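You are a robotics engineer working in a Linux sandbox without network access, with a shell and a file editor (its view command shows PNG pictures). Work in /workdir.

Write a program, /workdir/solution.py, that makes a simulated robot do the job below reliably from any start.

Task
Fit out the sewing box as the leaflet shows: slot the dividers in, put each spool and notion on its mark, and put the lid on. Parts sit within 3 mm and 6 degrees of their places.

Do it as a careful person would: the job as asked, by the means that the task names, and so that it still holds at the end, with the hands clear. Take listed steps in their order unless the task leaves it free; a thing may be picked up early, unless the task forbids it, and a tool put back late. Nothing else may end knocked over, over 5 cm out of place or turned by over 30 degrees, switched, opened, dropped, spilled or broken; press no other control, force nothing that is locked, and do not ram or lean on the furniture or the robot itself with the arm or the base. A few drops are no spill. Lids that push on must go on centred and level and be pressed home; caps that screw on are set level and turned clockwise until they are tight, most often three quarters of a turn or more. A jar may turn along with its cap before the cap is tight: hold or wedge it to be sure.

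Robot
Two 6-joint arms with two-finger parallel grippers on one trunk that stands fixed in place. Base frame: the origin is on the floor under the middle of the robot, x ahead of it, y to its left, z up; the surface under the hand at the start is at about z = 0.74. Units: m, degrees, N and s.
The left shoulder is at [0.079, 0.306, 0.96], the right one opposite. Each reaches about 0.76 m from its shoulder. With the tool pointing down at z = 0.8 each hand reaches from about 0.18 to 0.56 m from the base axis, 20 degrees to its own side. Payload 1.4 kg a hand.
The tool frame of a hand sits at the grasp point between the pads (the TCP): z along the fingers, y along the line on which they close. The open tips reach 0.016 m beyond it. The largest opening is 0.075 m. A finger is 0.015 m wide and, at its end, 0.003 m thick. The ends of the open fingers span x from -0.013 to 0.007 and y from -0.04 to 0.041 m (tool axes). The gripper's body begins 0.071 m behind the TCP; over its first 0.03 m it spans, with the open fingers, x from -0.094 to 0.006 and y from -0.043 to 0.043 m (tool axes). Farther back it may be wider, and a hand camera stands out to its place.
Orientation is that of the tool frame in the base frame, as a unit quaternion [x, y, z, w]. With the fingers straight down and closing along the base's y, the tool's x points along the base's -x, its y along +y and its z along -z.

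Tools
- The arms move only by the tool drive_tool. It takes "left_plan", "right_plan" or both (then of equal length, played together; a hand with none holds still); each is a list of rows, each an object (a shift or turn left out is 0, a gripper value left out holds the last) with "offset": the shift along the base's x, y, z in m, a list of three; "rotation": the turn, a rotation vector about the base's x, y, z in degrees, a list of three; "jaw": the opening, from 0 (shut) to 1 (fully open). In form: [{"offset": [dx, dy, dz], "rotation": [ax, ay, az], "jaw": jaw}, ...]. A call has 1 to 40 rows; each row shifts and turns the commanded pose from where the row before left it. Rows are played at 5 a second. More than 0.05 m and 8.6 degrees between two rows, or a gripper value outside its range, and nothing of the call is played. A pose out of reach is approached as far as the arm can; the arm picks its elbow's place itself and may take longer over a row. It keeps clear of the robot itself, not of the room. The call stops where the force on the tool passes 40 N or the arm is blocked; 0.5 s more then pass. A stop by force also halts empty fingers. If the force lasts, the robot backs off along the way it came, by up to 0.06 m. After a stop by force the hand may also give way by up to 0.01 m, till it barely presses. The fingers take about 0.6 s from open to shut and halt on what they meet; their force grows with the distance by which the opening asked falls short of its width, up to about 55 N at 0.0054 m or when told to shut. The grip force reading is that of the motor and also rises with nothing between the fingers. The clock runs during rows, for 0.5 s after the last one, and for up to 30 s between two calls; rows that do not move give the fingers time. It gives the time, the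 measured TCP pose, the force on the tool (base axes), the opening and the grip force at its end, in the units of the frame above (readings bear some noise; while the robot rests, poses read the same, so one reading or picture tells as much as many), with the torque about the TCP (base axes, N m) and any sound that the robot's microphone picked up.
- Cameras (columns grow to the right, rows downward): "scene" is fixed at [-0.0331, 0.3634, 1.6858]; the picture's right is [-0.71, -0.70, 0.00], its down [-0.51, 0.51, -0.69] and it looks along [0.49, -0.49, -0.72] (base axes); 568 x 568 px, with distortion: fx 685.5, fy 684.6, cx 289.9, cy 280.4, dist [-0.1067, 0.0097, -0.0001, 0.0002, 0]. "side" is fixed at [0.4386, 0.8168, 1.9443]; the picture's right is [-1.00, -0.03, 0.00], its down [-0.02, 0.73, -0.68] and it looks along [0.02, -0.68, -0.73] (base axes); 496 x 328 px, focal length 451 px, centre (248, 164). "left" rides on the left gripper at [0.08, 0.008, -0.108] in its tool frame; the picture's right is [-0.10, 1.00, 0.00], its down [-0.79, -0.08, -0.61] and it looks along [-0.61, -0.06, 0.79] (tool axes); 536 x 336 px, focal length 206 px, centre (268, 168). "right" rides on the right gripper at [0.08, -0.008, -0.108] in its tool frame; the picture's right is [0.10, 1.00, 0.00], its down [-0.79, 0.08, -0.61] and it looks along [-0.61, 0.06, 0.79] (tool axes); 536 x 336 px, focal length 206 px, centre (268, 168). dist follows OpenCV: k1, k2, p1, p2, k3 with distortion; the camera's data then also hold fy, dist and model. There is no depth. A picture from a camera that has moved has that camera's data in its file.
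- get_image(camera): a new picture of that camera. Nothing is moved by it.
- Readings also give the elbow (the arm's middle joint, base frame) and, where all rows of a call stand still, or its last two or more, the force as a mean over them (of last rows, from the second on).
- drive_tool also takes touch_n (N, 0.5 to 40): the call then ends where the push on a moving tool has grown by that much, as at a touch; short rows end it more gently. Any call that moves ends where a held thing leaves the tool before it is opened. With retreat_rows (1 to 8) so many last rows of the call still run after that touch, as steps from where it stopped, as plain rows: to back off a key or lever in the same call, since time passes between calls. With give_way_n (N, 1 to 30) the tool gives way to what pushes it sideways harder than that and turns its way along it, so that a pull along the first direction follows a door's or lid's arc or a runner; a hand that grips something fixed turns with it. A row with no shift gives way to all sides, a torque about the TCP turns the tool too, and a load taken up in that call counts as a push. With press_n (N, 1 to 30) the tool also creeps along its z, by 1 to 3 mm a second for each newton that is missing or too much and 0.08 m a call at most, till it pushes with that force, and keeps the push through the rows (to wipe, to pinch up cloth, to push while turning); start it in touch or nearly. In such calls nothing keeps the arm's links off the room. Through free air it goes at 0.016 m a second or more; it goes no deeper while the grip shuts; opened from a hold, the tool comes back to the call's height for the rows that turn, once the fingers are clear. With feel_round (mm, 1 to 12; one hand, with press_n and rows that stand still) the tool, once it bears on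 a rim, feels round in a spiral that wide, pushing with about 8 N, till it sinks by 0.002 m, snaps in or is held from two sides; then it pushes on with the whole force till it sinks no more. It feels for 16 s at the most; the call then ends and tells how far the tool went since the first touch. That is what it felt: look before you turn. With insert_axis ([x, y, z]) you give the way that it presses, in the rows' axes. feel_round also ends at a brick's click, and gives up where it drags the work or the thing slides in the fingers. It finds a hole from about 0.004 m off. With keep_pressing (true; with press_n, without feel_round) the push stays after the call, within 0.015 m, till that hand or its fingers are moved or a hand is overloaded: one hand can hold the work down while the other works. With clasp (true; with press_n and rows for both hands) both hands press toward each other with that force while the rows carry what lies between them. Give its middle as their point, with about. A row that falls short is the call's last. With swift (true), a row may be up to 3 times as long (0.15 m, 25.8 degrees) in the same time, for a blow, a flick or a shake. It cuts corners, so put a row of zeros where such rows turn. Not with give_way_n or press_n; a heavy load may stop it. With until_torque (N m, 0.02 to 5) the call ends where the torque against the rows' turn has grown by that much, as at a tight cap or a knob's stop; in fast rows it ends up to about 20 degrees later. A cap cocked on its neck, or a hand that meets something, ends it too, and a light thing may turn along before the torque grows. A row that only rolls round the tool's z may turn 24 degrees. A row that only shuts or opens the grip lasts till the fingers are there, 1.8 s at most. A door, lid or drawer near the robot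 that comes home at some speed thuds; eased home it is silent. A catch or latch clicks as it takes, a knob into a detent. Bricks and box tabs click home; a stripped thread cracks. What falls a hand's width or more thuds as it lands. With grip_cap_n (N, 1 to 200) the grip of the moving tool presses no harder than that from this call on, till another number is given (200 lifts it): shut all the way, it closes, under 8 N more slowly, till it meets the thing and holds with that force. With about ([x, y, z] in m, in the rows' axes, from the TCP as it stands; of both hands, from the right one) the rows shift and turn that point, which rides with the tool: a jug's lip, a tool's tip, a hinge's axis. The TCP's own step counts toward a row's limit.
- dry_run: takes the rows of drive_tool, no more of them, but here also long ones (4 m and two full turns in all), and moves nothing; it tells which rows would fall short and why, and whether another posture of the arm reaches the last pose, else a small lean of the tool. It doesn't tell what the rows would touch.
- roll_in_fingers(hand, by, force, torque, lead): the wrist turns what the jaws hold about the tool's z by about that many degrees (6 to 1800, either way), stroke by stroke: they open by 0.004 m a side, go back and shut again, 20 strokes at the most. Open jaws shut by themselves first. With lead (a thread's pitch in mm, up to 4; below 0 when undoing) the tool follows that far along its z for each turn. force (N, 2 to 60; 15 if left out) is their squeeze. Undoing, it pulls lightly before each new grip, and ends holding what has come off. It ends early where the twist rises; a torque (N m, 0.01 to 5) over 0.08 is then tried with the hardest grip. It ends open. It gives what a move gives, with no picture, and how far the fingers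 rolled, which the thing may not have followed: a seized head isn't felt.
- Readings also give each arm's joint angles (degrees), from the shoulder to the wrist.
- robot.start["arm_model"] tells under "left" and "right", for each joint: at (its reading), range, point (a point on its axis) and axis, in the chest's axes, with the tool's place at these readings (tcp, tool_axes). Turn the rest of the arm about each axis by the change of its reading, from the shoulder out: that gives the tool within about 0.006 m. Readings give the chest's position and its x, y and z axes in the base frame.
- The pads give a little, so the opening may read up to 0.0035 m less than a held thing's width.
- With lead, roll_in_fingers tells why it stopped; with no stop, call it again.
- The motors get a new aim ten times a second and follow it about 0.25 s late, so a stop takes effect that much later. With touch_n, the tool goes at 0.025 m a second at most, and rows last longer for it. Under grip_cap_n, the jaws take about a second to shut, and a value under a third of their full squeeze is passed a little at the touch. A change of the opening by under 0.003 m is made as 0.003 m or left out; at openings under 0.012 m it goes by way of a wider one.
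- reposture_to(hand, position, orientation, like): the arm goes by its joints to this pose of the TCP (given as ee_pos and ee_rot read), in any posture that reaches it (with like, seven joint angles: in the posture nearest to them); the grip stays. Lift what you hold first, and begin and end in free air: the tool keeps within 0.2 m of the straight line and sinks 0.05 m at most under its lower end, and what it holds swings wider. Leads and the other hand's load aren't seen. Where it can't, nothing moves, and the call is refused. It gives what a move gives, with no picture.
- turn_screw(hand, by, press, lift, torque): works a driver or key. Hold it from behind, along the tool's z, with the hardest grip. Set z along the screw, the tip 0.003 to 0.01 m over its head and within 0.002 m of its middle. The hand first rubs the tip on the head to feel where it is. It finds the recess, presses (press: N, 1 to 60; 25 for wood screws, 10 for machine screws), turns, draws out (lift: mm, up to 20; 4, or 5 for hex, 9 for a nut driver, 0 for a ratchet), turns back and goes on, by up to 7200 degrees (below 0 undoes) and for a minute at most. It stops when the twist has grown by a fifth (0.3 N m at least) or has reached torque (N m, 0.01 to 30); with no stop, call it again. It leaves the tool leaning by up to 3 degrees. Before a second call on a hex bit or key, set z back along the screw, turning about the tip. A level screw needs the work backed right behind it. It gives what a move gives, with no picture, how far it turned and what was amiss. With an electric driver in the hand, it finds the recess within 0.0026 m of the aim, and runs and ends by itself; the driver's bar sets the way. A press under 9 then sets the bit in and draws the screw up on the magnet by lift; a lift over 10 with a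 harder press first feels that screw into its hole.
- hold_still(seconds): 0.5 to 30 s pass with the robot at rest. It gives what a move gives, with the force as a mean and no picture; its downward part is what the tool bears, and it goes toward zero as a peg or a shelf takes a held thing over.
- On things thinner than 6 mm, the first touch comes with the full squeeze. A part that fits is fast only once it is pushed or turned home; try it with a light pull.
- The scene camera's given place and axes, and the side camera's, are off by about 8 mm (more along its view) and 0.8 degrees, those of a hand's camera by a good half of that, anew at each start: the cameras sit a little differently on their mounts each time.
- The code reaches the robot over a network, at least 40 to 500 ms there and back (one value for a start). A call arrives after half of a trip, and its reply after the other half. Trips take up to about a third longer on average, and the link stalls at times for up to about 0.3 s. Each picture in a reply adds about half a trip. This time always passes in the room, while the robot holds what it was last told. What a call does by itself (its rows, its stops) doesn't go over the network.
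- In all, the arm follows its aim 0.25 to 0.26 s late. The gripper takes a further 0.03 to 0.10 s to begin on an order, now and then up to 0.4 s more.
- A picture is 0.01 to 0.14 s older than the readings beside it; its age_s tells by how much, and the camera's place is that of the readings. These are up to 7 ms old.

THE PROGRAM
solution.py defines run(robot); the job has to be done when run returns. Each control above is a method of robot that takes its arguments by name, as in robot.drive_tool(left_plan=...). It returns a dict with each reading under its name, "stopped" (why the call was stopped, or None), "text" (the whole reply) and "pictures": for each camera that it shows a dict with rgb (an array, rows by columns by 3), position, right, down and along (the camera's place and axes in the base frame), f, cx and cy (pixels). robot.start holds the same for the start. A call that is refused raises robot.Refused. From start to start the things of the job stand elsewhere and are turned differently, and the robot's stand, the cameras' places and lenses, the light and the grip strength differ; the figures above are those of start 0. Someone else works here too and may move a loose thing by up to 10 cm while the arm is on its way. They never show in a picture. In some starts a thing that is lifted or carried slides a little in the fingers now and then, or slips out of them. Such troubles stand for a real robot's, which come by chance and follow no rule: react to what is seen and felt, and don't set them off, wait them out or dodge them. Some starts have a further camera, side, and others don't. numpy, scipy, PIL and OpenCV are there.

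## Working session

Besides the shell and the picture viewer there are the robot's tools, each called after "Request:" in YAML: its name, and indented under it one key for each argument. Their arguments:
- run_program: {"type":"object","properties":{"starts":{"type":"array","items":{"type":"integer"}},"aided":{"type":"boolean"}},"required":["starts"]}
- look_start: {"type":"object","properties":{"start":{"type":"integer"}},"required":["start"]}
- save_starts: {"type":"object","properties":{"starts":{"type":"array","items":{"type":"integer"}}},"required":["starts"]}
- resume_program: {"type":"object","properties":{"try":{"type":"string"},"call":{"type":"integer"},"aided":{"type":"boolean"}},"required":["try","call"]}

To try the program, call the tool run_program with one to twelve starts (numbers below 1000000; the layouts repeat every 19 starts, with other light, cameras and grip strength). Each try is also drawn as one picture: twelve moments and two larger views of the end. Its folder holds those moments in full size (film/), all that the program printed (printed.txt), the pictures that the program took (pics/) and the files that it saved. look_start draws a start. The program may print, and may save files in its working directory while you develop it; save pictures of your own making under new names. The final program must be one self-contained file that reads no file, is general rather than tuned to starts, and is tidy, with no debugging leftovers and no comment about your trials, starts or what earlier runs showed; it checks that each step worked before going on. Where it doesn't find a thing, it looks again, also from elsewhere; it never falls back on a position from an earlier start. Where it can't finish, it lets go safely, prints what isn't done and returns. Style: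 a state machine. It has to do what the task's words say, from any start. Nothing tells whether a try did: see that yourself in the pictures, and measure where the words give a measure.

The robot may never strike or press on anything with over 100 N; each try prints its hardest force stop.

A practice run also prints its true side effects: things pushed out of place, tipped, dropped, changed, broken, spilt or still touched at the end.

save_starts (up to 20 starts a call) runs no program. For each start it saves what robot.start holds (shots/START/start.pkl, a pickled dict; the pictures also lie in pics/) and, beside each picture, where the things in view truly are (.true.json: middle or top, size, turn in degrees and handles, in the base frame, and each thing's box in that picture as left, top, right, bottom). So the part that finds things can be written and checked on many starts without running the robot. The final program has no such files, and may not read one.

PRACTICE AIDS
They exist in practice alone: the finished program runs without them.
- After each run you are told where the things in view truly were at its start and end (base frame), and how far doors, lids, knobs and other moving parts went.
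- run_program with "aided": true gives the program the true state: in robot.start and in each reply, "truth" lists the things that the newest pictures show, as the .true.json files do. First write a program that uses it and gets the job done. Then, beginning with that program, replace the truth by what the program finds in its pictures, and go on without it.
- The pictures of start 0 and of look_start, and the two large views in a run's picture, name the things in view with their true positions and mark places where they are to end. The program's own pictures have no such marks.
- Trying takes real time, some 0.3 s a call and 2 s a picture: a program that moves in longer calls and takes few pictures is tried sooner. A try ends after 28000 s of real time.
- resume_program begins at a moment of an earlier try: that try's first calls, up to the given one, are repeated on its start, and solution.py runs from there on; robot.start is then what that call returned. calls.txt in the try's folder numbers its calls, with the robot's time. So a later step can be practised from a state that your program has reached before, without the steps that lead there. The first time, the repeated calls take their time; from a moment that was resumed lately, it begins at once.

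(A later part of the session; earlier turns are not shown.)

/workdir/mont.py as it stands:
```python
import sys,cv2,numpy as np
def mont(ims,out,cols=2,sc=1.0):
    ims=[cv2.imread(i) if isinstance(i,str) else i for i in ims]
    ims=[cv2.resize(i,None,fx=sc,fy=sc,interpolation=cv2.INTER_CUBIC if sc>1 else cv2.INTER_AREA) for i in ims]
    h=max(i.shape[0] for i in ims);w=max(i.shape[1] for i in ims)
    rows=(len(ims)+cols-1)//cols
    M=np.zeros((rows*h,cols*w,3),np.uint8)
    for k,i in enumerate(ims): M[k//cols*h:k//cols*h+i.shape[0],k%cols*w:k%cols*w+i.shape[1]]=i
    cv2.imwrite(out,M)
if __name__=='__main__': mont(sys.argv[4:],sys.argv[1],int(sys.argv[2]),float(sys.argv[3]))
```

Request:
run_program:
  starts: [2,7]
  aided: true

```text
start 2: the program ran to its end; ended at 2851 s after 1405 calls; force stops 0; side effects: none; picture: runs/024_start2/film.png
truly, at the start (base frame, m): sewing box middle [0.588, -0.128, 0.766], turned -90.0 degrees; long divider middle [0.588, 0.06, 0.766], turned 0.0 degrees; short divider middle [0.588, 0.102, 0.766], turned 0.0 degrees; short divider middle [0.588, 0.144, 0.766], turned 0.0 degrees; teal wooden spool middle [0.329, -0.16, 0.762], turned 108.0 degrees; blue wooden spool middle [0.344, 0.256, 0.762], turned 148.0 degrees; pink wooden spool middle [0.481, 0.259, 0.77], turned 70.0 degrees; yellow wooden spool middle [0.484, -0.106, 0.77], turned -110.0 degrees; brass thimble middle [0.456, -0.339, 0.76], turned -2.0 degrees; needle case middle [0.486, 0.105, 0.771], turned -145.0 degrees; red pincushion middle [0.414, 0.157, 0.769], turned 30.0 degrees; rolled measuring tape middle [0.389, -0.162, 0.757], turned 152.0 degrees; safety pin tin middle [0.407, -0.342, 0.769], turned -118.0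 degrees; sewing box lid middle [0.626, -0.499, 0.775], turned -175.0 degrees; green project board middle [0.548, -0.128, 0.744], turned -90.0 degrees; caddy middle [0.46, 0.656, 0.771], turned -90.0 degrees
truly, at the end (base frame, m): sewing box middle [0.309, -0.002, 0.758], turned -90.0 degrees; long divider middle [0.404, 0.317, 0.754], turned -1.0 degrees; short divider middle [0.309, 0.033, 0.76], turned 0.0 degrees; short divider middle [0.309, -0.038, 0.76], turned 0.0 degrees; teal wooden spool middle [0.329, -0.16, 0.762], turned 108.0 degrees; blue wooden spool middle [0.344, 0.256, 0.762], turned 148.0 degrees; pink wooden spool middle [0.481, 0.259, 0.77], turned 70.0 degrees; yellow wooden spool middle [0.475, -0.108, 0.77], turned -121.0 degrees; brass thimble middle [0.456, -0.339, 0.76], turned -2.0 degrees; needle case middle [0.486, 0.105, 0.771], turned -145.0 degrees; red pincushion middle [0.414, 0.157, 0.769], turned 30.0 degrees; rolled measuring tape middle [0.389, -0.162, 0.757], turned 152.0 degrees; safety pin tin middle [0.407, -0.342, 0.769], turned -118.0 degrees; sewing box lid middle [0.626, -0.499, 0.775], turned -175.0 degrees; divider holder middle [0.588, 0.106, 0.754], turned -88.0 degrees; green project board middle [0.548, -0.128, 0.744], turned -90.0 degrees
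The long divider slipped out of the fingers.
The first short divider slipped out of the fingers.
The second short divider slipped out of the fingers.

start 7: the program ran to its end; ended at 2239 s after 924 calls; force stops 0; side effects: none; picture: runs/024_start7/film.png
truly, at the start (base frame, m): sewing box middle [0.638, -0.128, 0.766], turned -90.0 degrees; long divider middle [0.638, 0.06, 0.766], turned 0.0 degrees; short divider middle [0.638, 0.102, 0.766], turned 0.0 degrees; short divider middle [0.638, 0.144, 0.766], turned 0.0 degrees; teal wooden spool middle [0.527, -0.214, 0.77], turned -69.0 degrees; blue wooden spool middle [0.449, 0.145, 0.77], turned 106.0 degrees; pink wooden spool middle [0.352, -0.035, 0.762], turned -82.0 degrees; yellow wooden spool middle [0.477, 0.039, 0.77], turned -47.0 degrees; brass thimble middle [0.413, -0.029, 0.752], turned -97.0 degrees; needle case middle [0.409, -0.243, 0.763], turned 156.0 degrees; red pincushion middle [0.531, 0.27, 0.769], turned 117.0 degrees; rolled measuring tape middle [0.348, -0.158, 0.749], turned 62.0 degrees; safety pin tin middle [0.427, -0.111, 0.766], turned 120.0 degrees; sewing box lid middle [0.647, -0.467, 0.776], turned 166.0 degrees; green project board middle [0.598, -0.128, 0.744], turned -90.0 degrees; caddy middle [0.51, 0.656, 0.771], turned -90.0 degrees
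truly, at the end (base frame, m): sewing box middle [0.307, 0.001, 0.758], turned -90.0 degrees; long divider middle [0.307, 0.001, 0.76], turned -90.0 degrees; short divider middle [0.308, 0.036, 0.76], turned 0.0 degrees; short divider middle [0.307, -0.035, 0.76], turned 0.0 degrees; teal wooden spool middle [0.402, -0.318, 0.762], turned -78.0 degrees; blue wooden spool middle [0.41, 0.145, 0.755], turned 90.0 degrees; pink wooden spool middle [0.342, -0.239, 0.762], turned -126.0 degrees; yellow wooden spool middle [0.477, 0.039, 0.77], turned -47.0 degrees; brass thimble middle [0.413, -0.029, 0.752], turned -97.0 degrees; needle case middle [0.409, -0.243, 0.763], turned 156.0 degrees; red pincushion middle [0.531, 0.27, 0.769], turned 117.0 degrees; rolled measuring tape middle [0.348, -0.158, 0.749], turned 62.0 degrees; safety pin tin middle [0.427, -0.111, 0.766], turned 120.0 degrees; sewing box lid middle [0.647, -0.467, 0.776], turned 166.0 degrees; green project board middle [0.598, -0.128, 0.744], turned -90.0 degrees; divider holder middle [0.638, 0.103, 0.754], turned -88.0 degrees
The long divider slipped out of the fingers.
The first short divider slipped out of the fingers.
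The second short divider slipped out of the fingers.
```

```bash
cd /workdir && ls runs | tail -4 && for r in 024_start2 024_start7; do echo == $r; grep -v "look \[\|   plan\|centred\|   seen\|follow" runs/$r/log.txt | awk '/FORCED/{f=1} f' | cut -c1-190 | head -150; done
```

```text
022_start44
023_start44
024_start2
024_start7
== 024_start2
   FORCED DROP long divider
[69 t=169] DROPPED long divider
     notches long divider [1.8 0. ]
[73 t=173] CHOOSE 
   believed [('long d', (array([588.9,  49.5, 762.9]), 1, 89, array([-0.,  1.,  0.])))]
[73 t=173] APPROACH long divider
[80 t=202] GRASP long divider
   grasp miss [-0.3  0.6  0.6]
   width 26.4 28 55.9
[87 t=213] CARRY long divider
[88 t=223] SET_DOWN long divider
   set down [ 2.2  0.7 -0.8  2.2  1.3  0.5] [-0.6 -0.1  0.6] 0.8
[94 t=231] RELEASE long divider
[98 t=239] CHECK long divider
     notches long divider [1.4 2.7]
[99 t=239] CHOOSE 
   believed [('long d', (array([593.2,  50.9, 763.1]), 1, 89, array([-0.,  1.,  0.])))]
[99 t=239] APPROACH long divider
[105 t=247] GRASP long divider
   grasp miss [-0.3 -0.5  0.8]
   width 26.4 28 56.0
[110 t=256] CARRY long divider
[111 t=263] HAND_OVER long divider
   taken 3.2 [ 1.1 -0.1  0.2] [-0.3  0.   0.3]
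[125 t=286] CARRY long divider
   watcher [ 223.1 -159.   101.6]
[128 t=307] LINE_UP long divider
[140 t=318] INSERT long divider
[143 t=327] EASE_IN long divider
[148 t=340] LINE_UP long divider
[160 t=351] INSERT long divider
[163 t=361] EASE_IN long divider
[168 t=374] LINE_UP long divider
[174 t=378] INSERT long divider
[177 t=388] EASE_IN long divider
[182 t=401] LINE_UP long divider
[190 t=408] INSERT long divider
[193 t=417] EASE_IN long divider
[198 t=430] LINE_UP long divider
[209 t=440] INSERT long divider
[212 t=449] EASE_IN long divider
[217 t=462] LINE_UP long divider
[225 t=469] INSERT long divider
[228 t=478] EASE_IN long divider
[233 t=492] CARRY long divider
[236 t=516] SET_DOWN long divider
   set down [ 0.7  0.7 -0.4  0.7  1.2 -0.1] [1.1 0.5 5.2] 0.4
[241 t=523] REGRIP long divider
[244 t=529] GRASP long divider
   grasp miss [ 0.4 -0.3  1. ]
   width 3.2 4 55.7
[248 t=536] CARRY long divider
   watcher [ 223.2 -159.2  101.1]
[251 t=554] LINE_UP long divider
[259 t=561] INSERT long divider
[262 t=570] EASE_IN long divider
[267 t=583] LINE_UP long divider
[275 t=590] INSERT long divider
[278 t=599] EASE_IN long divider
[283 t=613] LINE_UP long divider
[293 t=621] INSERT long divider
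[296 t=630] EASE_IN long divider
[301 t=643] LINE_UP long divider
[312 t=653] INSERT long divider
[315 t=662] EASE_IN long divider
[320 t=675] LINE_UP long divider
[330 t=683] INSERT long divider
[333 t=692] EASE_IN long divider
[338 t=705] LINE_UP long divider
[343 t=708] INSERT long divider
[346 t=717] EASE_IN long divider
[351 t=730] CARRY long divider
[354 t=755] SET_DOWN long divider
   set down [-1.8  0.1  0.5 -1.8 -0.2 -0.8] [-0.6 -0.1  4.1] 0.7
[358 t=760] REGRIP long divider
[361 t=766] GRASP long divider
   grasp miss [0.6 0.1 0.7]
   width 3.2 4 55.8
[367 t=776] CARRY long divider
   watcher [ 224.2 -159.2  100.9]
[370 t=794] LINE_UP long divider
[385 t=808] INSERT long divider
[388 t=817] EASE_IN long divider
[393 t=830] LINE_UP long divider
[398 t=833] INSERT long divider
[403 t=846] LINE_UP long divider
[409 t=850] INSERT long divider
[412 t=859] EASE_IN long divider
[417 t=872] LINE_UP long divider
[425 t=879] INSERT long divider
[428 t=888] EASE_IN long divider
[433 t=902] LINE_UP long divider
[438 t=904] INSERT long divider
[441 t=914] EASE_IN long divider
[446 t=927] LINE_UP long divider
[454 t=932] INSERT long divider
[457 t=941] EASE_IN long divider
[462 t=955] CARRY long divider
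[465 t=980] SET_DOWN long divider
   set down [-1.6  0.8  0.1 -1.6  0.6 -0.3] [-1.6 -1.1  1.9] 0.1
[469 t=985] REGRIP long divider
[472 t=994] GRASP long divider
   grasp miss [-0.3 -0.8  0.7]
   width 3.2 4 55.9
[476 t=1000] CARRY long divider
   watcher [ 224.3 -159.2  100.7]
[479 t=1019] LINE_UP long divider
[487 t=1026] INSERT long divider
[490 t=1036] EASE_IN long divider
[495 t=1049] LINE_UP long divider
[506 t=1058] INSERT long divider
[509 t=1068] EASE_IN long divider
[514 t=1081] LINE_UP long divider
[525 t=1090] INSERT long divider
[528 t=1100] EASE_IN long divider
[533 t=1113] LINE_UP long divider
[544 t=1122] INSERT long divider
[547 t=1131] EASE_IN long divider
[552 t=1145] LINE_UP long divider
[566 t=1158] INSERT long divider
[569 t=1168] EASE_IN long divider
[574 t=1181] LINE_UP long divider
[582 t=1188] INSERT long divider
[585 t=1197] EASE_IN long divider
[590 t=1210] CARRY long divider
[593 t=1235] SET_DOWN long divider
   set down [3.1 0.8 3.2 3.1 1.3 4.3] [0.9 0.  4.4] 0.6
[597 t=1242] REGRIP long divider
[600 t=1249] GRASP long divider
   grasp miss [-0.2  0.2  0.1]
   width 3.2 4 56.5
[607 t=1260] CARRY long divider
   watcher [ 225.2 -159.3  100.5]
[610 t=1278] LINE_UP long divider
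[622 t=1289] INSERT long divider
[625 t=1299] EASE_IN long divider
[630 t=1312] LINE_UP long divider
[643 t=1324] INSERT long divider
[646 t=1333] EASE_IN long divider
[651 t=1347] LINE_UP long divider
[659 t=1354] INSERT long divider
[662 t=1363] EASE_IN long divider
[667 t=1376] LINE_UP long divider
[675 t=1383] INSERT long divider
[678 t=1392] EASE_IN long divider
[683 t=1405] LINE_UP long divider
[690 t=1411] INSERT long divider
[693 t=1420] EASE_IN long divider
[698 t=1433] LINE_UP long divider
[705 t=1439] INSERT long divider
== 024_start7
   FORCED DROP long divider
[114 t=301] DROPPED long divider
[118 t=306] CHOOSE 
   believed [('long d', (array([638.6,  59.8, 765.9]), 0, 1, array([0., 0., 1.])))]
[118 t=306] APPROACH long divider
[124 t=317] GRASP long divider
   grasp miss [ 1.  -0.6 -0.2]
   width 3.0 4 55.0
[128 t=325] CARRY long divider
   watcher [ 223.4 -165.9  105.2]
[130 t=342] LINE_UP long divider
[135 t=346] INSERT long divider
[138 t=357] LOWER long divider
[142 t=364] RELEASE long divider
[146 t=375] CHECK long divider
   misfit long divider [ 0.6  0.3 -0. ] 0.4 deg -0.1
[148 t=375] CHOOSE 
   believed []
[148 t=375] APPROACH first short divider
[156 t=403] GRASP first short divider
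   grasp miss [0.4 0.8 1. ]
   width 3.0 4 54.3
   FORCED DROP first short divider
[163 t=420] DROPPED first short divider
[167 t=425] CHOOSE 
   believed [('first ', (array([657.8, 100.2, 774.3]), -1, 0, array([0., 0., 1.])))]
[167 t=425] APPROACH first short divider
[173 t=438] GRASP first short divider
   grasp miss [ 0.6 -0.2  0.1]
   width 3.0 4 54.8
[177 t=446] CARRY first short divider
[178 t=456] SET_DOWN first short divider
   set down [ 4.2 -2.3  6.7  4.2 -2.2  9. ] [-3.5 -0.8  7.7] 0.0
[182 t=464] REGRIP first short divider
[185 t=474] GRASP first short divider
   grasp miss [-0.2  0.3  0.2]
   width 3.0 4 55.0
[192 t=488] CARRY first short divider
   watcher [ -59.8 -280.6  105.3]
[194 t=501] LINE_UP first short divider
[202 t=511] INSERT first short divider
[205 t=522] EASE_IN first short divider
[210 t=538] LINE_UP first short divider
     relocate pink spool 0.0 [ 345.2 -241.   762.1]
[224 t=560] INSERT first short divider
[227 t=571] EASE_IN first short divider
[232 t=588] LINE_UP first short divider
[241 t=599] INSERT first short divider
[244 t=610] EASE_IN first short divider
[249 t=626] LINE_UP first short divider
[259 t=639] INSERT first short divider
[262 t=650] EASE_IN first short divider
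[267 t=667] LINE_UP first short divider
[280 t=684] INSERT first short divider
[283 t=695] EASE_IN first short divider
[288 t=712] LINE_UP first short divider
[296 t=722] INSERT first short divider
[299 t=733] EASE_IN first short divider
[302 t=744] LOWER first short divider
[305 t=753] CARRY first short divider
[307 t=768] SET_DOWN first short divider
     relocate pincushion 0.0 False
   set down [ 1.1 -1.5 -2.1  1.1 -1.6 -1.2] [-0.7  0.7  5.6] 0.5
[313 t=781] REGRIP first short divider
[316 t=791] GRASP first short divider
   grasp miss [ 0.8 -0.3  0.6]
   width 3.0 4 55.0
[321 t=801] CARRY first short divider
   watcher [ -28.4 -291.3  105.2]
[323 t=813] LINE_UP first short divider
[334 t=827] INSERT first short divider
[337 t=838] EASE_IN first short divider
[342 t=854] LINE_UP first short divider
[355 t=872] INSERT first short divider
[358 t=883] EASE_IN first short divider
[363 t=900] LINE_UP first short divider
[370 t=908] INSERT first short divider
[373 t=919] EASE_IN first short divider
[378 t=936] LINE_UP first short divider
[386 t=945] INSERT first short divider
[389 t=956] EASE_IN first short divider
[394 t=973] LINE_UP first short divider
[402 t=983] INSERT first short divider
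[405 t=994] EASE_IN first short divider
   !! None ["left hand out of reach, approached as far as the arm can: row 1 (row 1: the arm would meet the robot's body; short by 0.012 m and 3.0 degrees)"]
[410 t=1010] LINE_UP first short divider
   !! None ["left hand out of reach, approached as far as the arm can: row 1 (row 1: the arm would meet the robot's body; short by 0.01 m and 3.0 degrees)"]
   !! None ["left hand out of reach, approached as far as the arm can: row 1 (row 1: the arm would meet the robot's body; short by 0.009 m and 3.0 degrees)"]
[424 t=1027] INSERT first short divider
[427 t=1038] EASE_IN first short divider
[432 t=1057] CARRY first short divider
[434 t=1073] SET_DOWN first short divider
   set down [ 0.9 -1.1 -1.6  0.8 -0.3 -1.3] [-1.4 -0.6  2.9] 0.0
[439 t=1082] REGRIP first short divider
[442 t=1092] GRASP first short divider
   grasp miss [-1.   0.   0.7]
   width 3.0 4 54.7
[448 t=1103] CARRY first short divider
   watcher [ -58.6 -280.5  105.2]
[450 t=1116] LINE_UP first short divider
[458 t=1125] INSERT first short divider
[461 t=1136] EASE_IN first short divider
[464 t=1147] LOWER first short divider
[470 t=1160] LINE_UP first short divider
[478 t=1170] INSERT first short divider
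[481 t=1181] EASE_IN first short divider
[484 t=1192] LOWER first short divider
[490 t=1208] LINE_UP first short divider
[498 t=1217] INSERT first short divider
[501 t=1228] EASE_IN first short divider
[504 t=1240] LOWER first short divider
[510 t=1255] LINE_UP first short divider
[517 t=1266] INSERT first short divider
[520 t=1279] LOWER first short divider
[526 t=1296] LINE_UP first short divider
[536 t=1313] INSERT first short divider
[539 t=1326] LOWER first short divider
[545 t=1344] LINE_UP first short divider
[553 t=1356] INSERT first short divider
[556 t=1369] LOWER first short divider
[562 t=1386] CARRY first short divider
[564 t=1400] SET_DOWN first short divider
     relocate rack 0.0 [641.  101.4 754.7]
     relocate blue spool 0.0 False
     relocate rack 0.49 [641.  101.4 754.7]
   set down [-0.9 -0.4  0.1 -0.9  0.8 -0.4] [-0.6  0.1  2.5] -0.1
[568 t=1414] REGRIP first short divider
[571 t=1422] GRASP first short divider
   grasp miss [-0.2  1.  -0.3]
   width 2.6 4 55.1
[576 t=1432] CARRY first short divider
   watcher [ -58.2 -280.4  105.1]
[578 t=1443] LINE_UP first short divider
[584 t=1449] INSERT first short divider
[589 t=1466] LINE_UP first short divider
[597 t=1475] INSERT first short divider
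[602 t=1492] LINE_UP first short divider
[610 t=1503] INSERT first short divider
[615 t=1520] LINE_UP first short divider
[623 t=1530] INSERT first short divider
[628 t=1546] LINE_UP first short divider
[642 t=1564] INSERT first short divider
[647 t=1580] LINE_UP first short divider
[654 t=1588] INSERT first short divider
[659 t=1604] CARRY first short divider
[661 t=1619] SET_DOWN first short divider
   set down [-0.9 -1.5  3.9 -1.   0.9  3.8] [-1.  -0.3  3.9] 0.7
[665 t=1627] REGRIP first short divider
[668 t=1634] GRASP first short divider
   grasp miss [ 0.3 -0.3  1.3]
```

```bash
cd /workdir && cat show.py calls.py; awk '/FORCED DROP long/{f=1} f' runs/024_start2/log.txt | cut -c1-170 | head -75
```

```text
"""show.py RUN OUT COLS SCALE [crop x0,y0,x1,y1 | -] idx... (idx: first picture at or after call; prefix n = no dots)"""
import sys,pickle,cv2,numpy as np,rp
from mont import mont
run,out,cols,sc,crop=sys.argv[1:6]; sc=float(sc); f=rp.folder(run)
A=pickle.load(open(f+'/rec.pkl','rb')); D=pickle.load(open(f+'/draw.pkl','rb')); ims=[]
for a in sys.argv[6:]:
    i=int(a.lstrip('n'))
    while A[i][0]!='get_image': i+=1
    cam=A[i][1]['camera']; rgb=rp.unpack(A[i][2])['pictures'][cam]['rgb']
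    im=cv2.resize((255*(rgb[...,::-1]/255)**.75).astype(np.uint8),None,fx=sc,fy=sc,interpolation=cv2.INTER_CUBIC)
    if D.get(i) is not None and a[0]!='n':
        for x,y,c in D[i]: cv2.circle(im,(int((x+.5)*sc*16-8),int((y+.5)*sc*16-8)),13,[(255,0,255),(0,255,0),(0,0,255)][int(c)],-1,cv2.LINE_AA,4)
    if crop!='-':
        c=[int(int(v)*sc) for v in crop.split(',')]; im=im[c[1]:c[3],c[0]:c[2]].copy()
    cv2.putText(im,f'{i} {cam}',(4,14),0,.5,(0,0,255)); ims.append(im)
mont(ims,out,int(cols))
import sys,pickle,numpy as np
from scipy.spatial.transform import Rotation as Ro
L=pickle.load(open(f'runs/{sys.argv[1]}/rec.pkl','rb')); np.set_printoptions(precision=1,suppress=True)
for i in range(int(sys.argv[2]),min(int(sys.argv[3]),len(L))):
    n,k,r=L[i]
    if n=='get_image': print(i,'pic',k['camera']); continue
    out=[]
    for a in('left','right'):
        if a+'_plan' in k or '-b' in sys.argv:
            T=Ro.from_quat(r[a+'_ee_rot']).as_matrix()
            out.append(f"{a[0]} {len(k.get(a+'_plan',[]))} {1000*np.array(r[a+'_ee_pos'])} h{np.degrees(np.arctan2(-T[0,1],T[1,1])):.0f} t{np.degrees(np.arcsin(np.clip(-T[2,0],-1,1))):.0f} w{1000*r[a+'_grip_width']:.1f} F{np.array(r[a+'_force'])}")
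    print(i,'t%.0f'%r['t'],*out,{x:y for x,y in k.items() if 'plan' not in x} or '',r['stopped'] or '')
   FORCED DROP long divider
[69 t=169] DROPPED long divider
     look []
     notches long divider [1.8 0. ]
[73 t=173] CHOOSE 
   believed [('long d', (array([588.9,  49.5, 762.9]), 1, 89, array([-0.,  1.,  0.])))]
   plan long divider spot 4.45 ('right', 44, array([-94.4, -14.4,  14. ]), 90)
[73 t=173] APPROACH long divider
     look [('long divider', 58, 0.88)]
     look [('long divider', 44, 0.89)]
     look [('long divider', 32, 0.93)]
[80 t=202] GRASP long divider
   grasp miss [-0.3  0.6  0.6]
   width 26.4 28 55.9
     look [('long divider', 20, 0.92)]
[87 t=213] CARRY long divider
[88 t=223] SET_DOWN long divider
     look [('long divider', 20, 0.87)]
     look [('long divider', 20, 0.96)]
   set down [ 2.2  0.7 -0.8  2.2  1.3  0.5] [-0.6 -0.1  0.6] 0.8
[94 t=231] RELEASE long divider
[98 t=239] CHECK long divider
     look [('long divider', 50, 0.88)]
     notches long divider [1.4 2.7]
[99 t=239] CHOOSE 
   believed [('long d', (array([593.2,  50.9, 763.1]), 1, 89, array([-0.,  1.,  0.])))]
   plan long divider spot 1.18 ('right', 44, array([-94.4, -14.4,  14. ]), 90)
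[99 t=239] APPROACH long divider
     look [('long divider', 57, 0.91)]
     look [('long divider', 43, 0.91)]
     look [('long divider', 32, 0.9)]
[105 t=247] GRASP long divider
   grasp miss [-0.3 -0.5  0.8]
   width 26.4 28 56.0
     look [('long divider', 21, 0.98)]
[110 t=256] CARRY long divider
[111 t=263] HAND_OVER long divider
     look [('long divider', 41, 0.66)]
   plan regrip 0.21 (array([-0.8,  0. , 29.9]), 8)
     look [('long divider', 123, 0.64)]
     look [('long divider', 99, 0.75)]
     look [('long divider', 122, 0.76)]
   taken 3.2 [ 1.1 -0.1  0.2] [-0.3  0.   0.3]
[125 t=286] CARRY long divider
   watcher [ 223.1 -159.   101.6]
[128 t=307] LINE_UP long divider
     look [('box', 779, 0.9), ('long divider', 148, 0.9)]
   seen [-1.  -0.4 55.8 -1.   0.2 55.1] [-0.4 -0.5  0.7]
   centred [ 1.   1.8 32.5  1.   1.3 33.4]
     look [('box', 732, 0.93), ('long divider', 143, 0.88)]
   seen [ 1.   1.3 32.2  1.   0.7 32.8] [-0.7  0.3  0. ]
   centred [ 0.1  0.3 32.   0.1  0.6 31.8]
     look [('box', 721, 0.94), ('long divider', 141, 0.87)]
   seen [-0.1  0.2 31.7 -0.1  0.5 31.8] [-0.4  0.3  0.4]
[140 t=318] INSERT long divider
     look [('box', 747, 0.94), ('long divider', 134, 0.84)]
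   seen [ 4.3  2.3 23.9  4.2  1.9 28.6] [-1.6  0.9  3.6]
[143 t=327] EASE_IN long divider
     look [('box', 713, 0.93), ('long divider', 133, 0.85)]
   seen [ 2.9  2.1 24.3  2.9  1.1 28.5] [-0.6  1.7  4.4]
[148 t=340] LINE_UP long divider
     look [('box', 718, 0.94), ('long divider', 140, 0.87)]
   seen [-1.  -2.5 31.6 -1.  -3.2 30.4] [-0.5  0.   0.6]
   centred [-0.8  0.1 32.4 -0.8 -1.  32.3]
     look [('box', 717, 0.92), ('long divider', 141, 0.86)]
   seen [-0.5 -0.3 32.5 -0.4 -2.  32.2] [-0.7  0.6  0.1]
   centred [-0.1 -0.1 32.3 -0.1  0.4 31.9]
     look [('box', 717, 0.94), ('long divider', 142, 0.87)]
   seen [-0.4  0.1 32.  -0.4  0.3 31.7] [ 0.8  0.4 -0.3]
[160 t=351] INSERT long divider
     look [('box', 716, 0.94), ('long divider', 139, 0.87)]
   seen [ 2.3  2.5 25.4  2.3  3.1 28.4] [-1.3  1.3  2.7]
[163 t=361] EASE_IN long divider
     look [('box', 706, 0.94), ('long divider', 141, 0.86)]
   seen [ 2.3  2.4 25.9  2.2  2.3 28.3] [-0.8  1.8  3.3]
```

```bash
cd /workdir && awk '/FORCED DROP first/{f=1} f' runs/024_start7/log.txt | grep -v "   plan\|centred" | cut -c1-170 | head -75; echo ...; grep -n "^\[" runs/024_start7/log.txt | tail -60 | cut -d: -f2 | tr '\n' ';' | sed 's/ short divider//g'
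```

```text
   FORCED DROP first short divider
[163 t=420] DROPPED first short divider
     look []
[167 t=425] CHOOSE 
   believed [('first ', (array([657.8, 100.2, 774.3]), -1, 0, array([0., 0., 1.])))]
[167 t=425] APPROACH first short divider
     look [('first short divider', 62, 0.85)]
     look [('first short divider', 31, 0.59)]
     look [('first short divider', 25, 0.52)]
[173 t=438] GRASP first short divider
   grasp miss [ 0.6 -0.2  0.1]
   width 3.0 4 54.8
     look [('first short divider', 29, 0.41), ('second short divider', 26, 0.19)]
[177 t=446] CARRY first short divider
[178 t=456] SET_DOWN first short divider
     look [('first short divider', 29, 0.38)]
     follow first short divider 30 0.62 [ -0.7 -27.3 -24.1]
     follow first short divider 30 0.59 [ -0.7 -27.3 -24.1]
     follow first short divider 29 0.59 [ -0.7 -27.3 -29. ]
     follow first short divider 29 0.59 [ -0.7 -27.3 -30.4]
     look [('first short divider', 29, 0.54)]
   set down [ 4.2 -2.3  6.7  4.2 -2.2  9. ] [-3.5 -0.8  7.7] 0.0
[182 t=464] REGRIP first short divider
[185 t=474] GRASP first short divider
   grasp miss [-0.2  0.3  0.2]
   width 3.0 4 55.0
     look [('first short divider', 3, 0.82)]
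[192 t=488] CARRY first short divider
   watcher [ -59.8 -280.6  105.3]
[194 t=501] LINE_UP first short divider
     look [('box', 1056, 0.95), ('first short divider', 85, 0.78)]
   seen [ 1.3  0.6 54.5  1.3  1.1 56.8] [-0.8  0.6 -0.5]
     look [('box', 1063, 0.94), ('first short divider', 63, 0.84)]
   seen [-0.3 -0.  32.  -0.3 -0.6 31. ] [ 0.5 -0.6 -0.4]
[202 t=511] INSERT first short divider
     look [('box', 1052, 0.94), ('first short divider', 59, 0.87)]
   seen [ 1.4 -1.3 27.4  1.4 -1.8 25.6] [-0.3  0.3  4. ]
[205 t=522] EASE_IN first short divider
     look [('box', 1057, 0.93), ('first short divider', 61, 0.79)]
   seen [ 1.9 -0.4 27.2  1.8 -0.5 23.5] [ 1.6 -1.4  3.7]
[210 t=538] LINE_UP first short divider
     look [('box', 1063, 0.93), ('first short divider', 63, 0.81), ('pink spool', 11, 0.24)]
     follow pink spool 8 0.6 [ 0.7 21.  30.9]
     follow pink spool 8 0.46 [ 0.7 21.  30.9]
     follow pink spool 7 0.66 [ 0.7 21.  28. ]
     follow pink spool 7 0.66 [ 0.7 21.  25. ]
     relocate pink spool 0.0 [ 345.2 -241.   762.1]
   seen [-2.1  0.5 34.2 -2.1  0.1 33.7] [ 0.3 -0.1 -0.2]
     look [('box', 1063, 0.93), ('first short divider', 60, 0.86)]
   seen [ 0.  -0.9 33.6  0.  -1.4 33.9] [-1.   0.5  0.1]
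     look [('box', 1062, 0.93), ('first short divider', 60, 0.84)]
   seen [-1.3 -0.3 32.6 -1.3 -0.1 32.2] [-0.8 -0.1  0.1]
[224 t=560] INSERT first short divider
     look [('box', 1037, 0.93), ('first short divider', 56, 0.81)]
   seen [ 1.5  0.  27.2  1.4 -0.4 21.3] [0.4 0.1 3.8]
[227 t=571] EASE_IN first short divider
     look [('box', 999, 0.92), ('first short divider', 67, 0.76)]
   seen [ 2.4  0.2 27.2  2.3  0.  23.5] [ 1.1 -0.1  2.6]
[232 t=588] LINE_UP first short divider
     look [('box', 999, 0.93), ('first short divider', 72, 0.75)]
   seen [-2.1 -1.  33.6 -2.1 -0.4 33.3] [ 0.1 -0.2 -0.2]
     look [('box', 999, 0.94), ('first short divider', 68, 0.79)]
   seen [-1.9 -0.6 32.5 -1.9 -0.8 32.5] [-0.8 -0.5  0.1]
     look [('box', 1007, 0.93), ('first short divider', 70, 0.78)]
   seen [-0.9  0.2 32.4 -0.9  0.3 32.2] [-0.4 -0.7 -0.1]
[241 t=599] INSERT first short divider
     look [('box', 985, 0.93), ('first short divider', 66, 0.68)]
   seen [ 1.1  1.1 27.5  1.   1.  21.3] [0.4 0.2 2.7]
[244 t=610] EASE_IN first short divider
     look [('box', 954, 0.92), ('first short divider', 76, 0.65)]
   seen [ 1.8  0.6 27.5  1.7 -0.4 21.5] [1.1 0.5 2.4]
[249 t=626] LINE_UP first short divider
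     look [('box', 940, 0.93), ('first short divider', 82, 0.66)]
   seen [-3.1 -0.6 33.6 -3.1 -0.4 33.9] [0.  0.3 0.3]
     look [('box', 943, 0.93), ('first short divider', 77, 0.64)]
...
[628 t=1546] LINE_UP first;[642 t=1564] INSERT first;[647 t=1580] LINE_UP first;[654 t=1588] INSERT first;[659 t=1604] CARRY first;[661 t=1619] SET_DOWN first;[665 t=1627] REGRIP first;[668 t=1634] GRASP first;[675 t=1647] CARRY first;[677 t=1660] LINE_UP first;[683 t=1667] INSERT first;[688 t=1683] LINE_UP first;[697 t=1693] INSERT first;[700 t=1704] EASE_IN first;[703 t=1715] LOWER first;[709 t=1730] LINE_UP first;[716 t=1738] INSERT first;[719 t=1749] EASE_IN first;[722 t=1760] LOWER first;[731 t=1782] LINE_UP first;[743 t=1802] INSERT first;[746 t=1812] LOWER first;[755 t=1834] LINE_UP first;[763 t=1846] INSERT first;[766 t=1857] LOWER first;[772 t=1872] LINE_UP first;[785 t=1889] INSERT first;[790 t=1908] CARRY first;[792 t=1923] SET_DOWN first;[796 t=1931] REGRIP first;[799 t=1938] GRASP first;[805 t=1950] CHOOSE ;[805 t=1950] SEARCH ;[824 t=1991] CHOOSE ;[824 t=1991] APPROACH first;[831 t=2020] GRASP first;[836 t=2030] CARRY first;[838 t=2043] LINE_UP first;[846 t=2053] INSERT first;[849 t=2064] LOWER first;[853 t=2071] RELEASE first;[857 t=2083] CHECK first;[859 t=2083] CHOOSE ;[859 t=2083] APPROACH second;[866 t=2104] GRASP second;[873 t=2120] DROPPED second;[877 t=2126] CHOOSE ;[877 t=2126] APPROACH second;[883 t=2138] GRASP second;[888 t=2148] CARRY second;[889 t=2156] SET_DOWN second;[895 t=2167] REGRIP second;[898 t=2177] GRASP second;[903 t=2187] CARRY second;[905 t=2201] LINE_UP second;[911 t=2208] INSERT second;[914 t=2219] LOWER second;[918 t=2225] RELEASE second;[922 t=2237] CHECK second;[924 t=2237] CHOOSE ;
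```

```bash
cd /workdir && export OMP_NUM_THREADS=1 && python show.py 024_start7 v/a.png 3 1.0 - 166 168 170 172 176 179 195 196 204 && python show.py 024_start2 v/b.png 3 1.0 - n72 n75 n77 n79 n98 n112 n129 n130 n142
```

```text
(no output)
```

View /workdir/v/a.png

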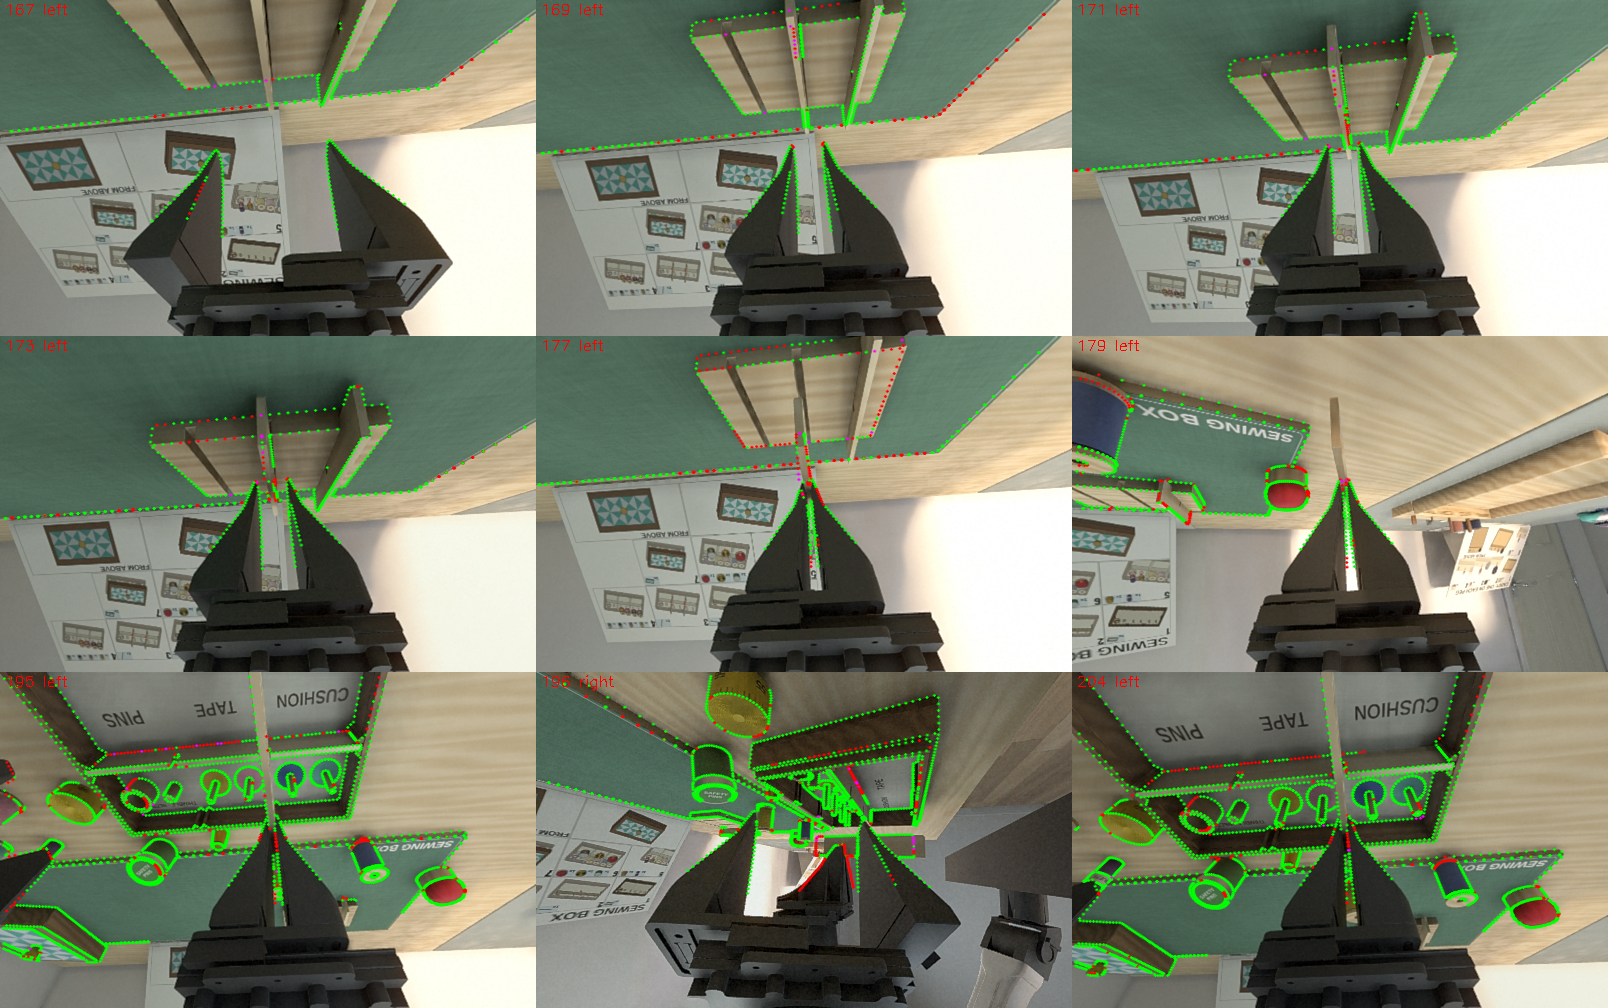

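View /workdir/v/b.png

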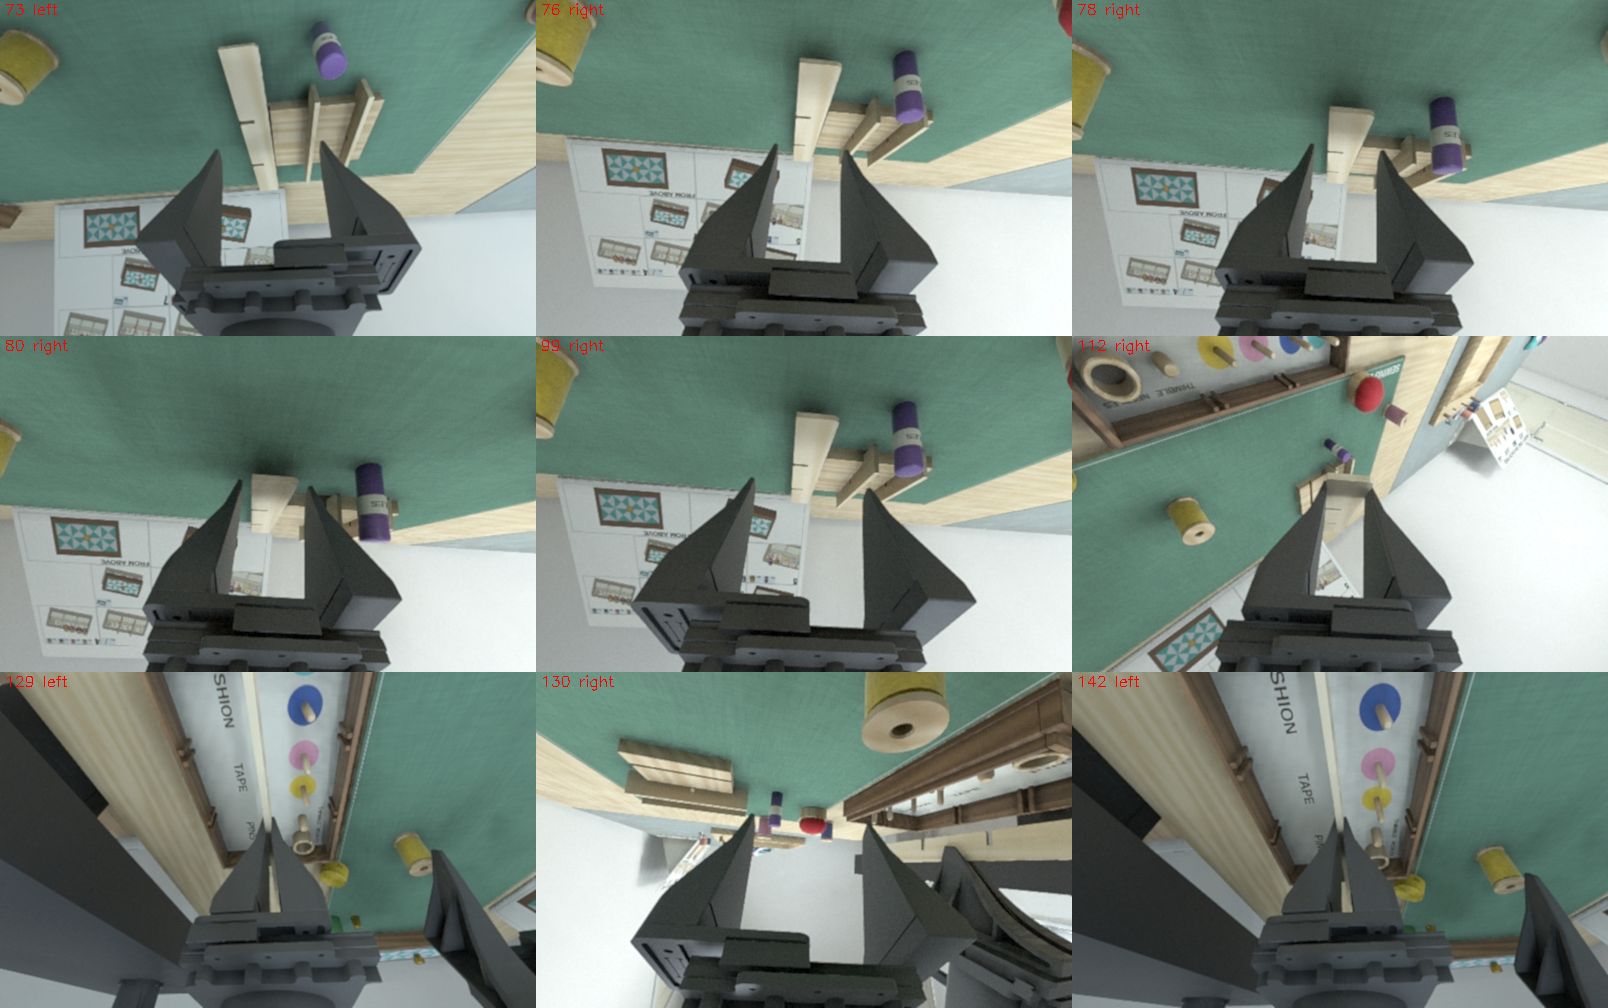

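```bash
cd /workdir && export OMP_NUM_THREADS=1 && cat src/s2_shapes.py | sed -n 1,95p && python show.py 024_start2 v/a.png 2 3 170,20,430,200 73 76 99 113 && python show.py 024_start2 v/b.png 2 1.5 - 141 142 146 147
```

```text
# ------------------------------------------------------------------ shapes

def finger(side, sections):
    """A piece of a finger whose pad is at y = 0, from rows of (z, back, front, inner, outer)."""
    return Solid([([(x, side * y, z) for z, back, front, *ys in pair
                    for x in (back, front) for y in ys], 'black')
                  for pair in zip(sections, sections[1:])], step=3)


def sewing_box():
    hulls = [block((-105, 105), (-65, 65), (0, FLOOR), 'liner')]
    for s in (-1, 1):
        hulls += [block((-113, 113), (65.1 * s, 73 * s), (0, SHOULDER), 'walnut'),
                  block((105.1 * s, 113 * s), (-65.1, 65.1), (0, SHOULDER), 'walnut'),
                  block((-108.8, 108.8), (65.1 * s, 68.8 * s), (SHOULDER, LIP), 'walnut'),
                  block((105.1 * s, 108.8 * s), (-65.1, 65.1), (SHOULDER, LIP), 'walnut')]
        for near, far in ((2.65, 6.2), (-2.65, -6.2)):
            hulls.append(block((101.3 * s, 105.1 * s), (near, far), (FLOOR, LIP), 'walnut'))
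            hulls += [block((x + near, x + far), (61.2 * s, 65.1 * s), (FLOOR, LIP), 'walnut')
                      for x in (-CROSS_X, CROSS_X)]
    cones = turned([(FLOOR, 23.1, 5.4, 5.4, 'beech'), (23.1, 25.9, 5.4, 3.4, 'beech')],
                   THIMBLE_X, ROW_Y)
    cones += turned([(FLOOR, 25.5, 12.25, 12.25, 'beech'), (25.5, 25.55, 9, 9, 'hole')],
                    NEEDLES_X, ROW_Y)
    for colour, x in PEG_X.items():
        cones += turned([(FLOOR, FLOOR + 0.1, 13.6, 13.6, colour), (FLOOR, 34, 3, 3, 'beech'),
                         (34, 36, 3, 2, 'beech')], x, ROW_Y)
    return Solid(hulls, cones)


def divider(half, notches, notch_z):
    """A slat with bevelled lower corners, of which only `notch_z` is left at the notches."""
    cuts = [-half + 2] + [x + d for x in notches for d in (-2.7, 2.7)] + [half - 2]
    hulls = [block(cuts[k:k + 2], (-2, 2), notch_z if k % 2 else (0, 28), 'beech')
             for k in range(len(cuts) - 1)]
    for s in (-1, 1):
        end = [(half - 2, 0), (half, 2), (half, 28), (half - 2, 28)]
        hulls.append(([(s * x, y, z) for x, z in end for y in (-2, 2)], 'beech'))
    return Solid(hulls, step=3)


def rack(rows):
    """The holder with dividers in it, given as (half length, place)."""
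    return Solid([block((-45, 45), (-65, 65), (0, 13), 'beech')]
                 + [block((-half, half), (y - 2, y + 2), (4, 32), 'beech') for half, y in rows], step=5)


def spool(colour):
    return Solid(cones=turned([
        (-0.05, 0, 4, 4, 'hole'), (0, 2.95, 14.4, 14.4, 'beech'), (2.95, 3, 14.4, 14.4, 'ledge'),
        (3, 42, 13.4, 13.4, colour), (42, 42.05, 14.4, 14.4, 'ledge'),
        (42.05, 45, 14.4, 14.4, 'beech'), (45, 45.05, 4, 4, 'hole')]), step=3)


FLOOR, SHOULDER, LIP = 6.0, 25.5, 33.5
CROSS_X, ROW_Y, THIMBLE_X, NEEDLES_X = 35.7, 34.0, 56.1, 87.1
PEG_X = {'yellow': 16.3, 'pink': -16.3, 'blue': -55.1, 'teal': -87.6}
FINGERS = {side: finger(side, [(16, -6.1, 7, 0, 1.8), (4, -17.2, 7.3, 0, 3.85),
                               (-12.3, -29.1, 7.75, 0.4, 6.5), (-45, -58.5, 8.65, 2.4, 19.5)])
           for side in (-1, 1)}
KNUCKLES = {side: finger(side, [(-45, -59, 9, 2, 20.5), (-52, -66, 9.5, 2, 24.5),
                                (-70, -80, 10, 2, 25)]) for side in (-1, 1)}
HAND = Solid([block((-94, 10), (-48, 48), (-101, -71), 'black'),
              block((-10, 10), (-45, 45), (-71, -57), 'black'),
              block((-80, -10), (-35, 35), (-250, -101), 'black'),
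              block((-10, 70), (-12, 12), (-124, -112), 'black')], step=8)
CAMERA = Solid([block((-13, 13), (-13, 13), (-26, 0), 'black')], step=6)
HAND_CORNERS = np.array([(x, y, z) for side in (-1, 1) for x, y, z in (
    (7, 40 * side, 16), (-7, 40 * side, 16), (-94, 48 * side, -71), (70, 24 * side, -94),
    (100, 24 * side, -112))])
HAND_ENDS = np.array([(-94, -48, -71), (-94, 48, -71), (100, 0, -108)])
TRUNK = Solid([block((-150, 175), (-500, 500), (TABLE, 862), 'black'),
               block((-150, 125), (-400, 400), (862, 1300), 'black')], step=200)
BOX_SPACE = Solid([block((-113, 113), (-73, 73), (0, 36), 'walnut')], step=8)
BOARD = Solid([block((-155, 155), (-400, 400), (0, 7.9), 'beech'),
               block((-155, 155), (-400, 400), (7.9, 8), 'board')], step=10)
BOX = sewing_box()
RACK_ROWS = ((104.5, -42), (64.5, 0), (64.5, 42))
RACK, FULL_RACK = rack(()), rack(RACK_ROWS)
LID = Solid([block((-113, 113), (-73, 73), (0, 34.9), 'walnut'),
             block((-100.2, 100.2), (-50.1, 50.1), (34.9, 35), 'patch')],
            turned([(35, 45, 7.7, 7.7, 'brass'), (45, 56, 11.7, 11.7, 'brass')]), step=5)
LONG_DIVIDER = divider(104.5, (-CROSS_X, CROSS_X), (0, 13.6))
SHORT_DIVIDER = divider(64.5, (0,), (14.6, 28))
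NEEDLE_CASE = Solid(cones=turned([(0, 20.8, 7.5, 7.5, 'purple'), (20.8, 32, 8.2, 8.2, 'white'),
                                  (32, 46.4, 8.2, 8.2, 'purple')]), step=2.5)
THIMBLE = Solid(cones=turned([(0, 20.8, 9.2, 7.4, 'brass'), (20.8, 23.3, 7.4, 6, 'brass')]), step=2.5)
TIN = Solid(cones=turned([(0, 33.4, 18.4, 18.4, 'green'), (33.4, 42.9, 19.5, 19.5, 'steel'),
                          (42.9, 42.95, 16.4, 16.4, 'green')]), step=3)
TAPE = Solid(cones=turned([(0, 19, 19, 19, 'tape')]), step=3)
CUSHION = Solid(cones=turned([(0, 17.5, 22.4, 22.4, 'beech'), (17.5, 24, 21.7, 23.7, 'red'),
                              (24, 28, 23.7, 23.3, 'red'), (28, 34, 23.3, 21.2, 'red'),
                              (34, 39, 21.2, 16.7, 'red'), (39, 42, 16.7, 4, 'red')]), step=3)
```

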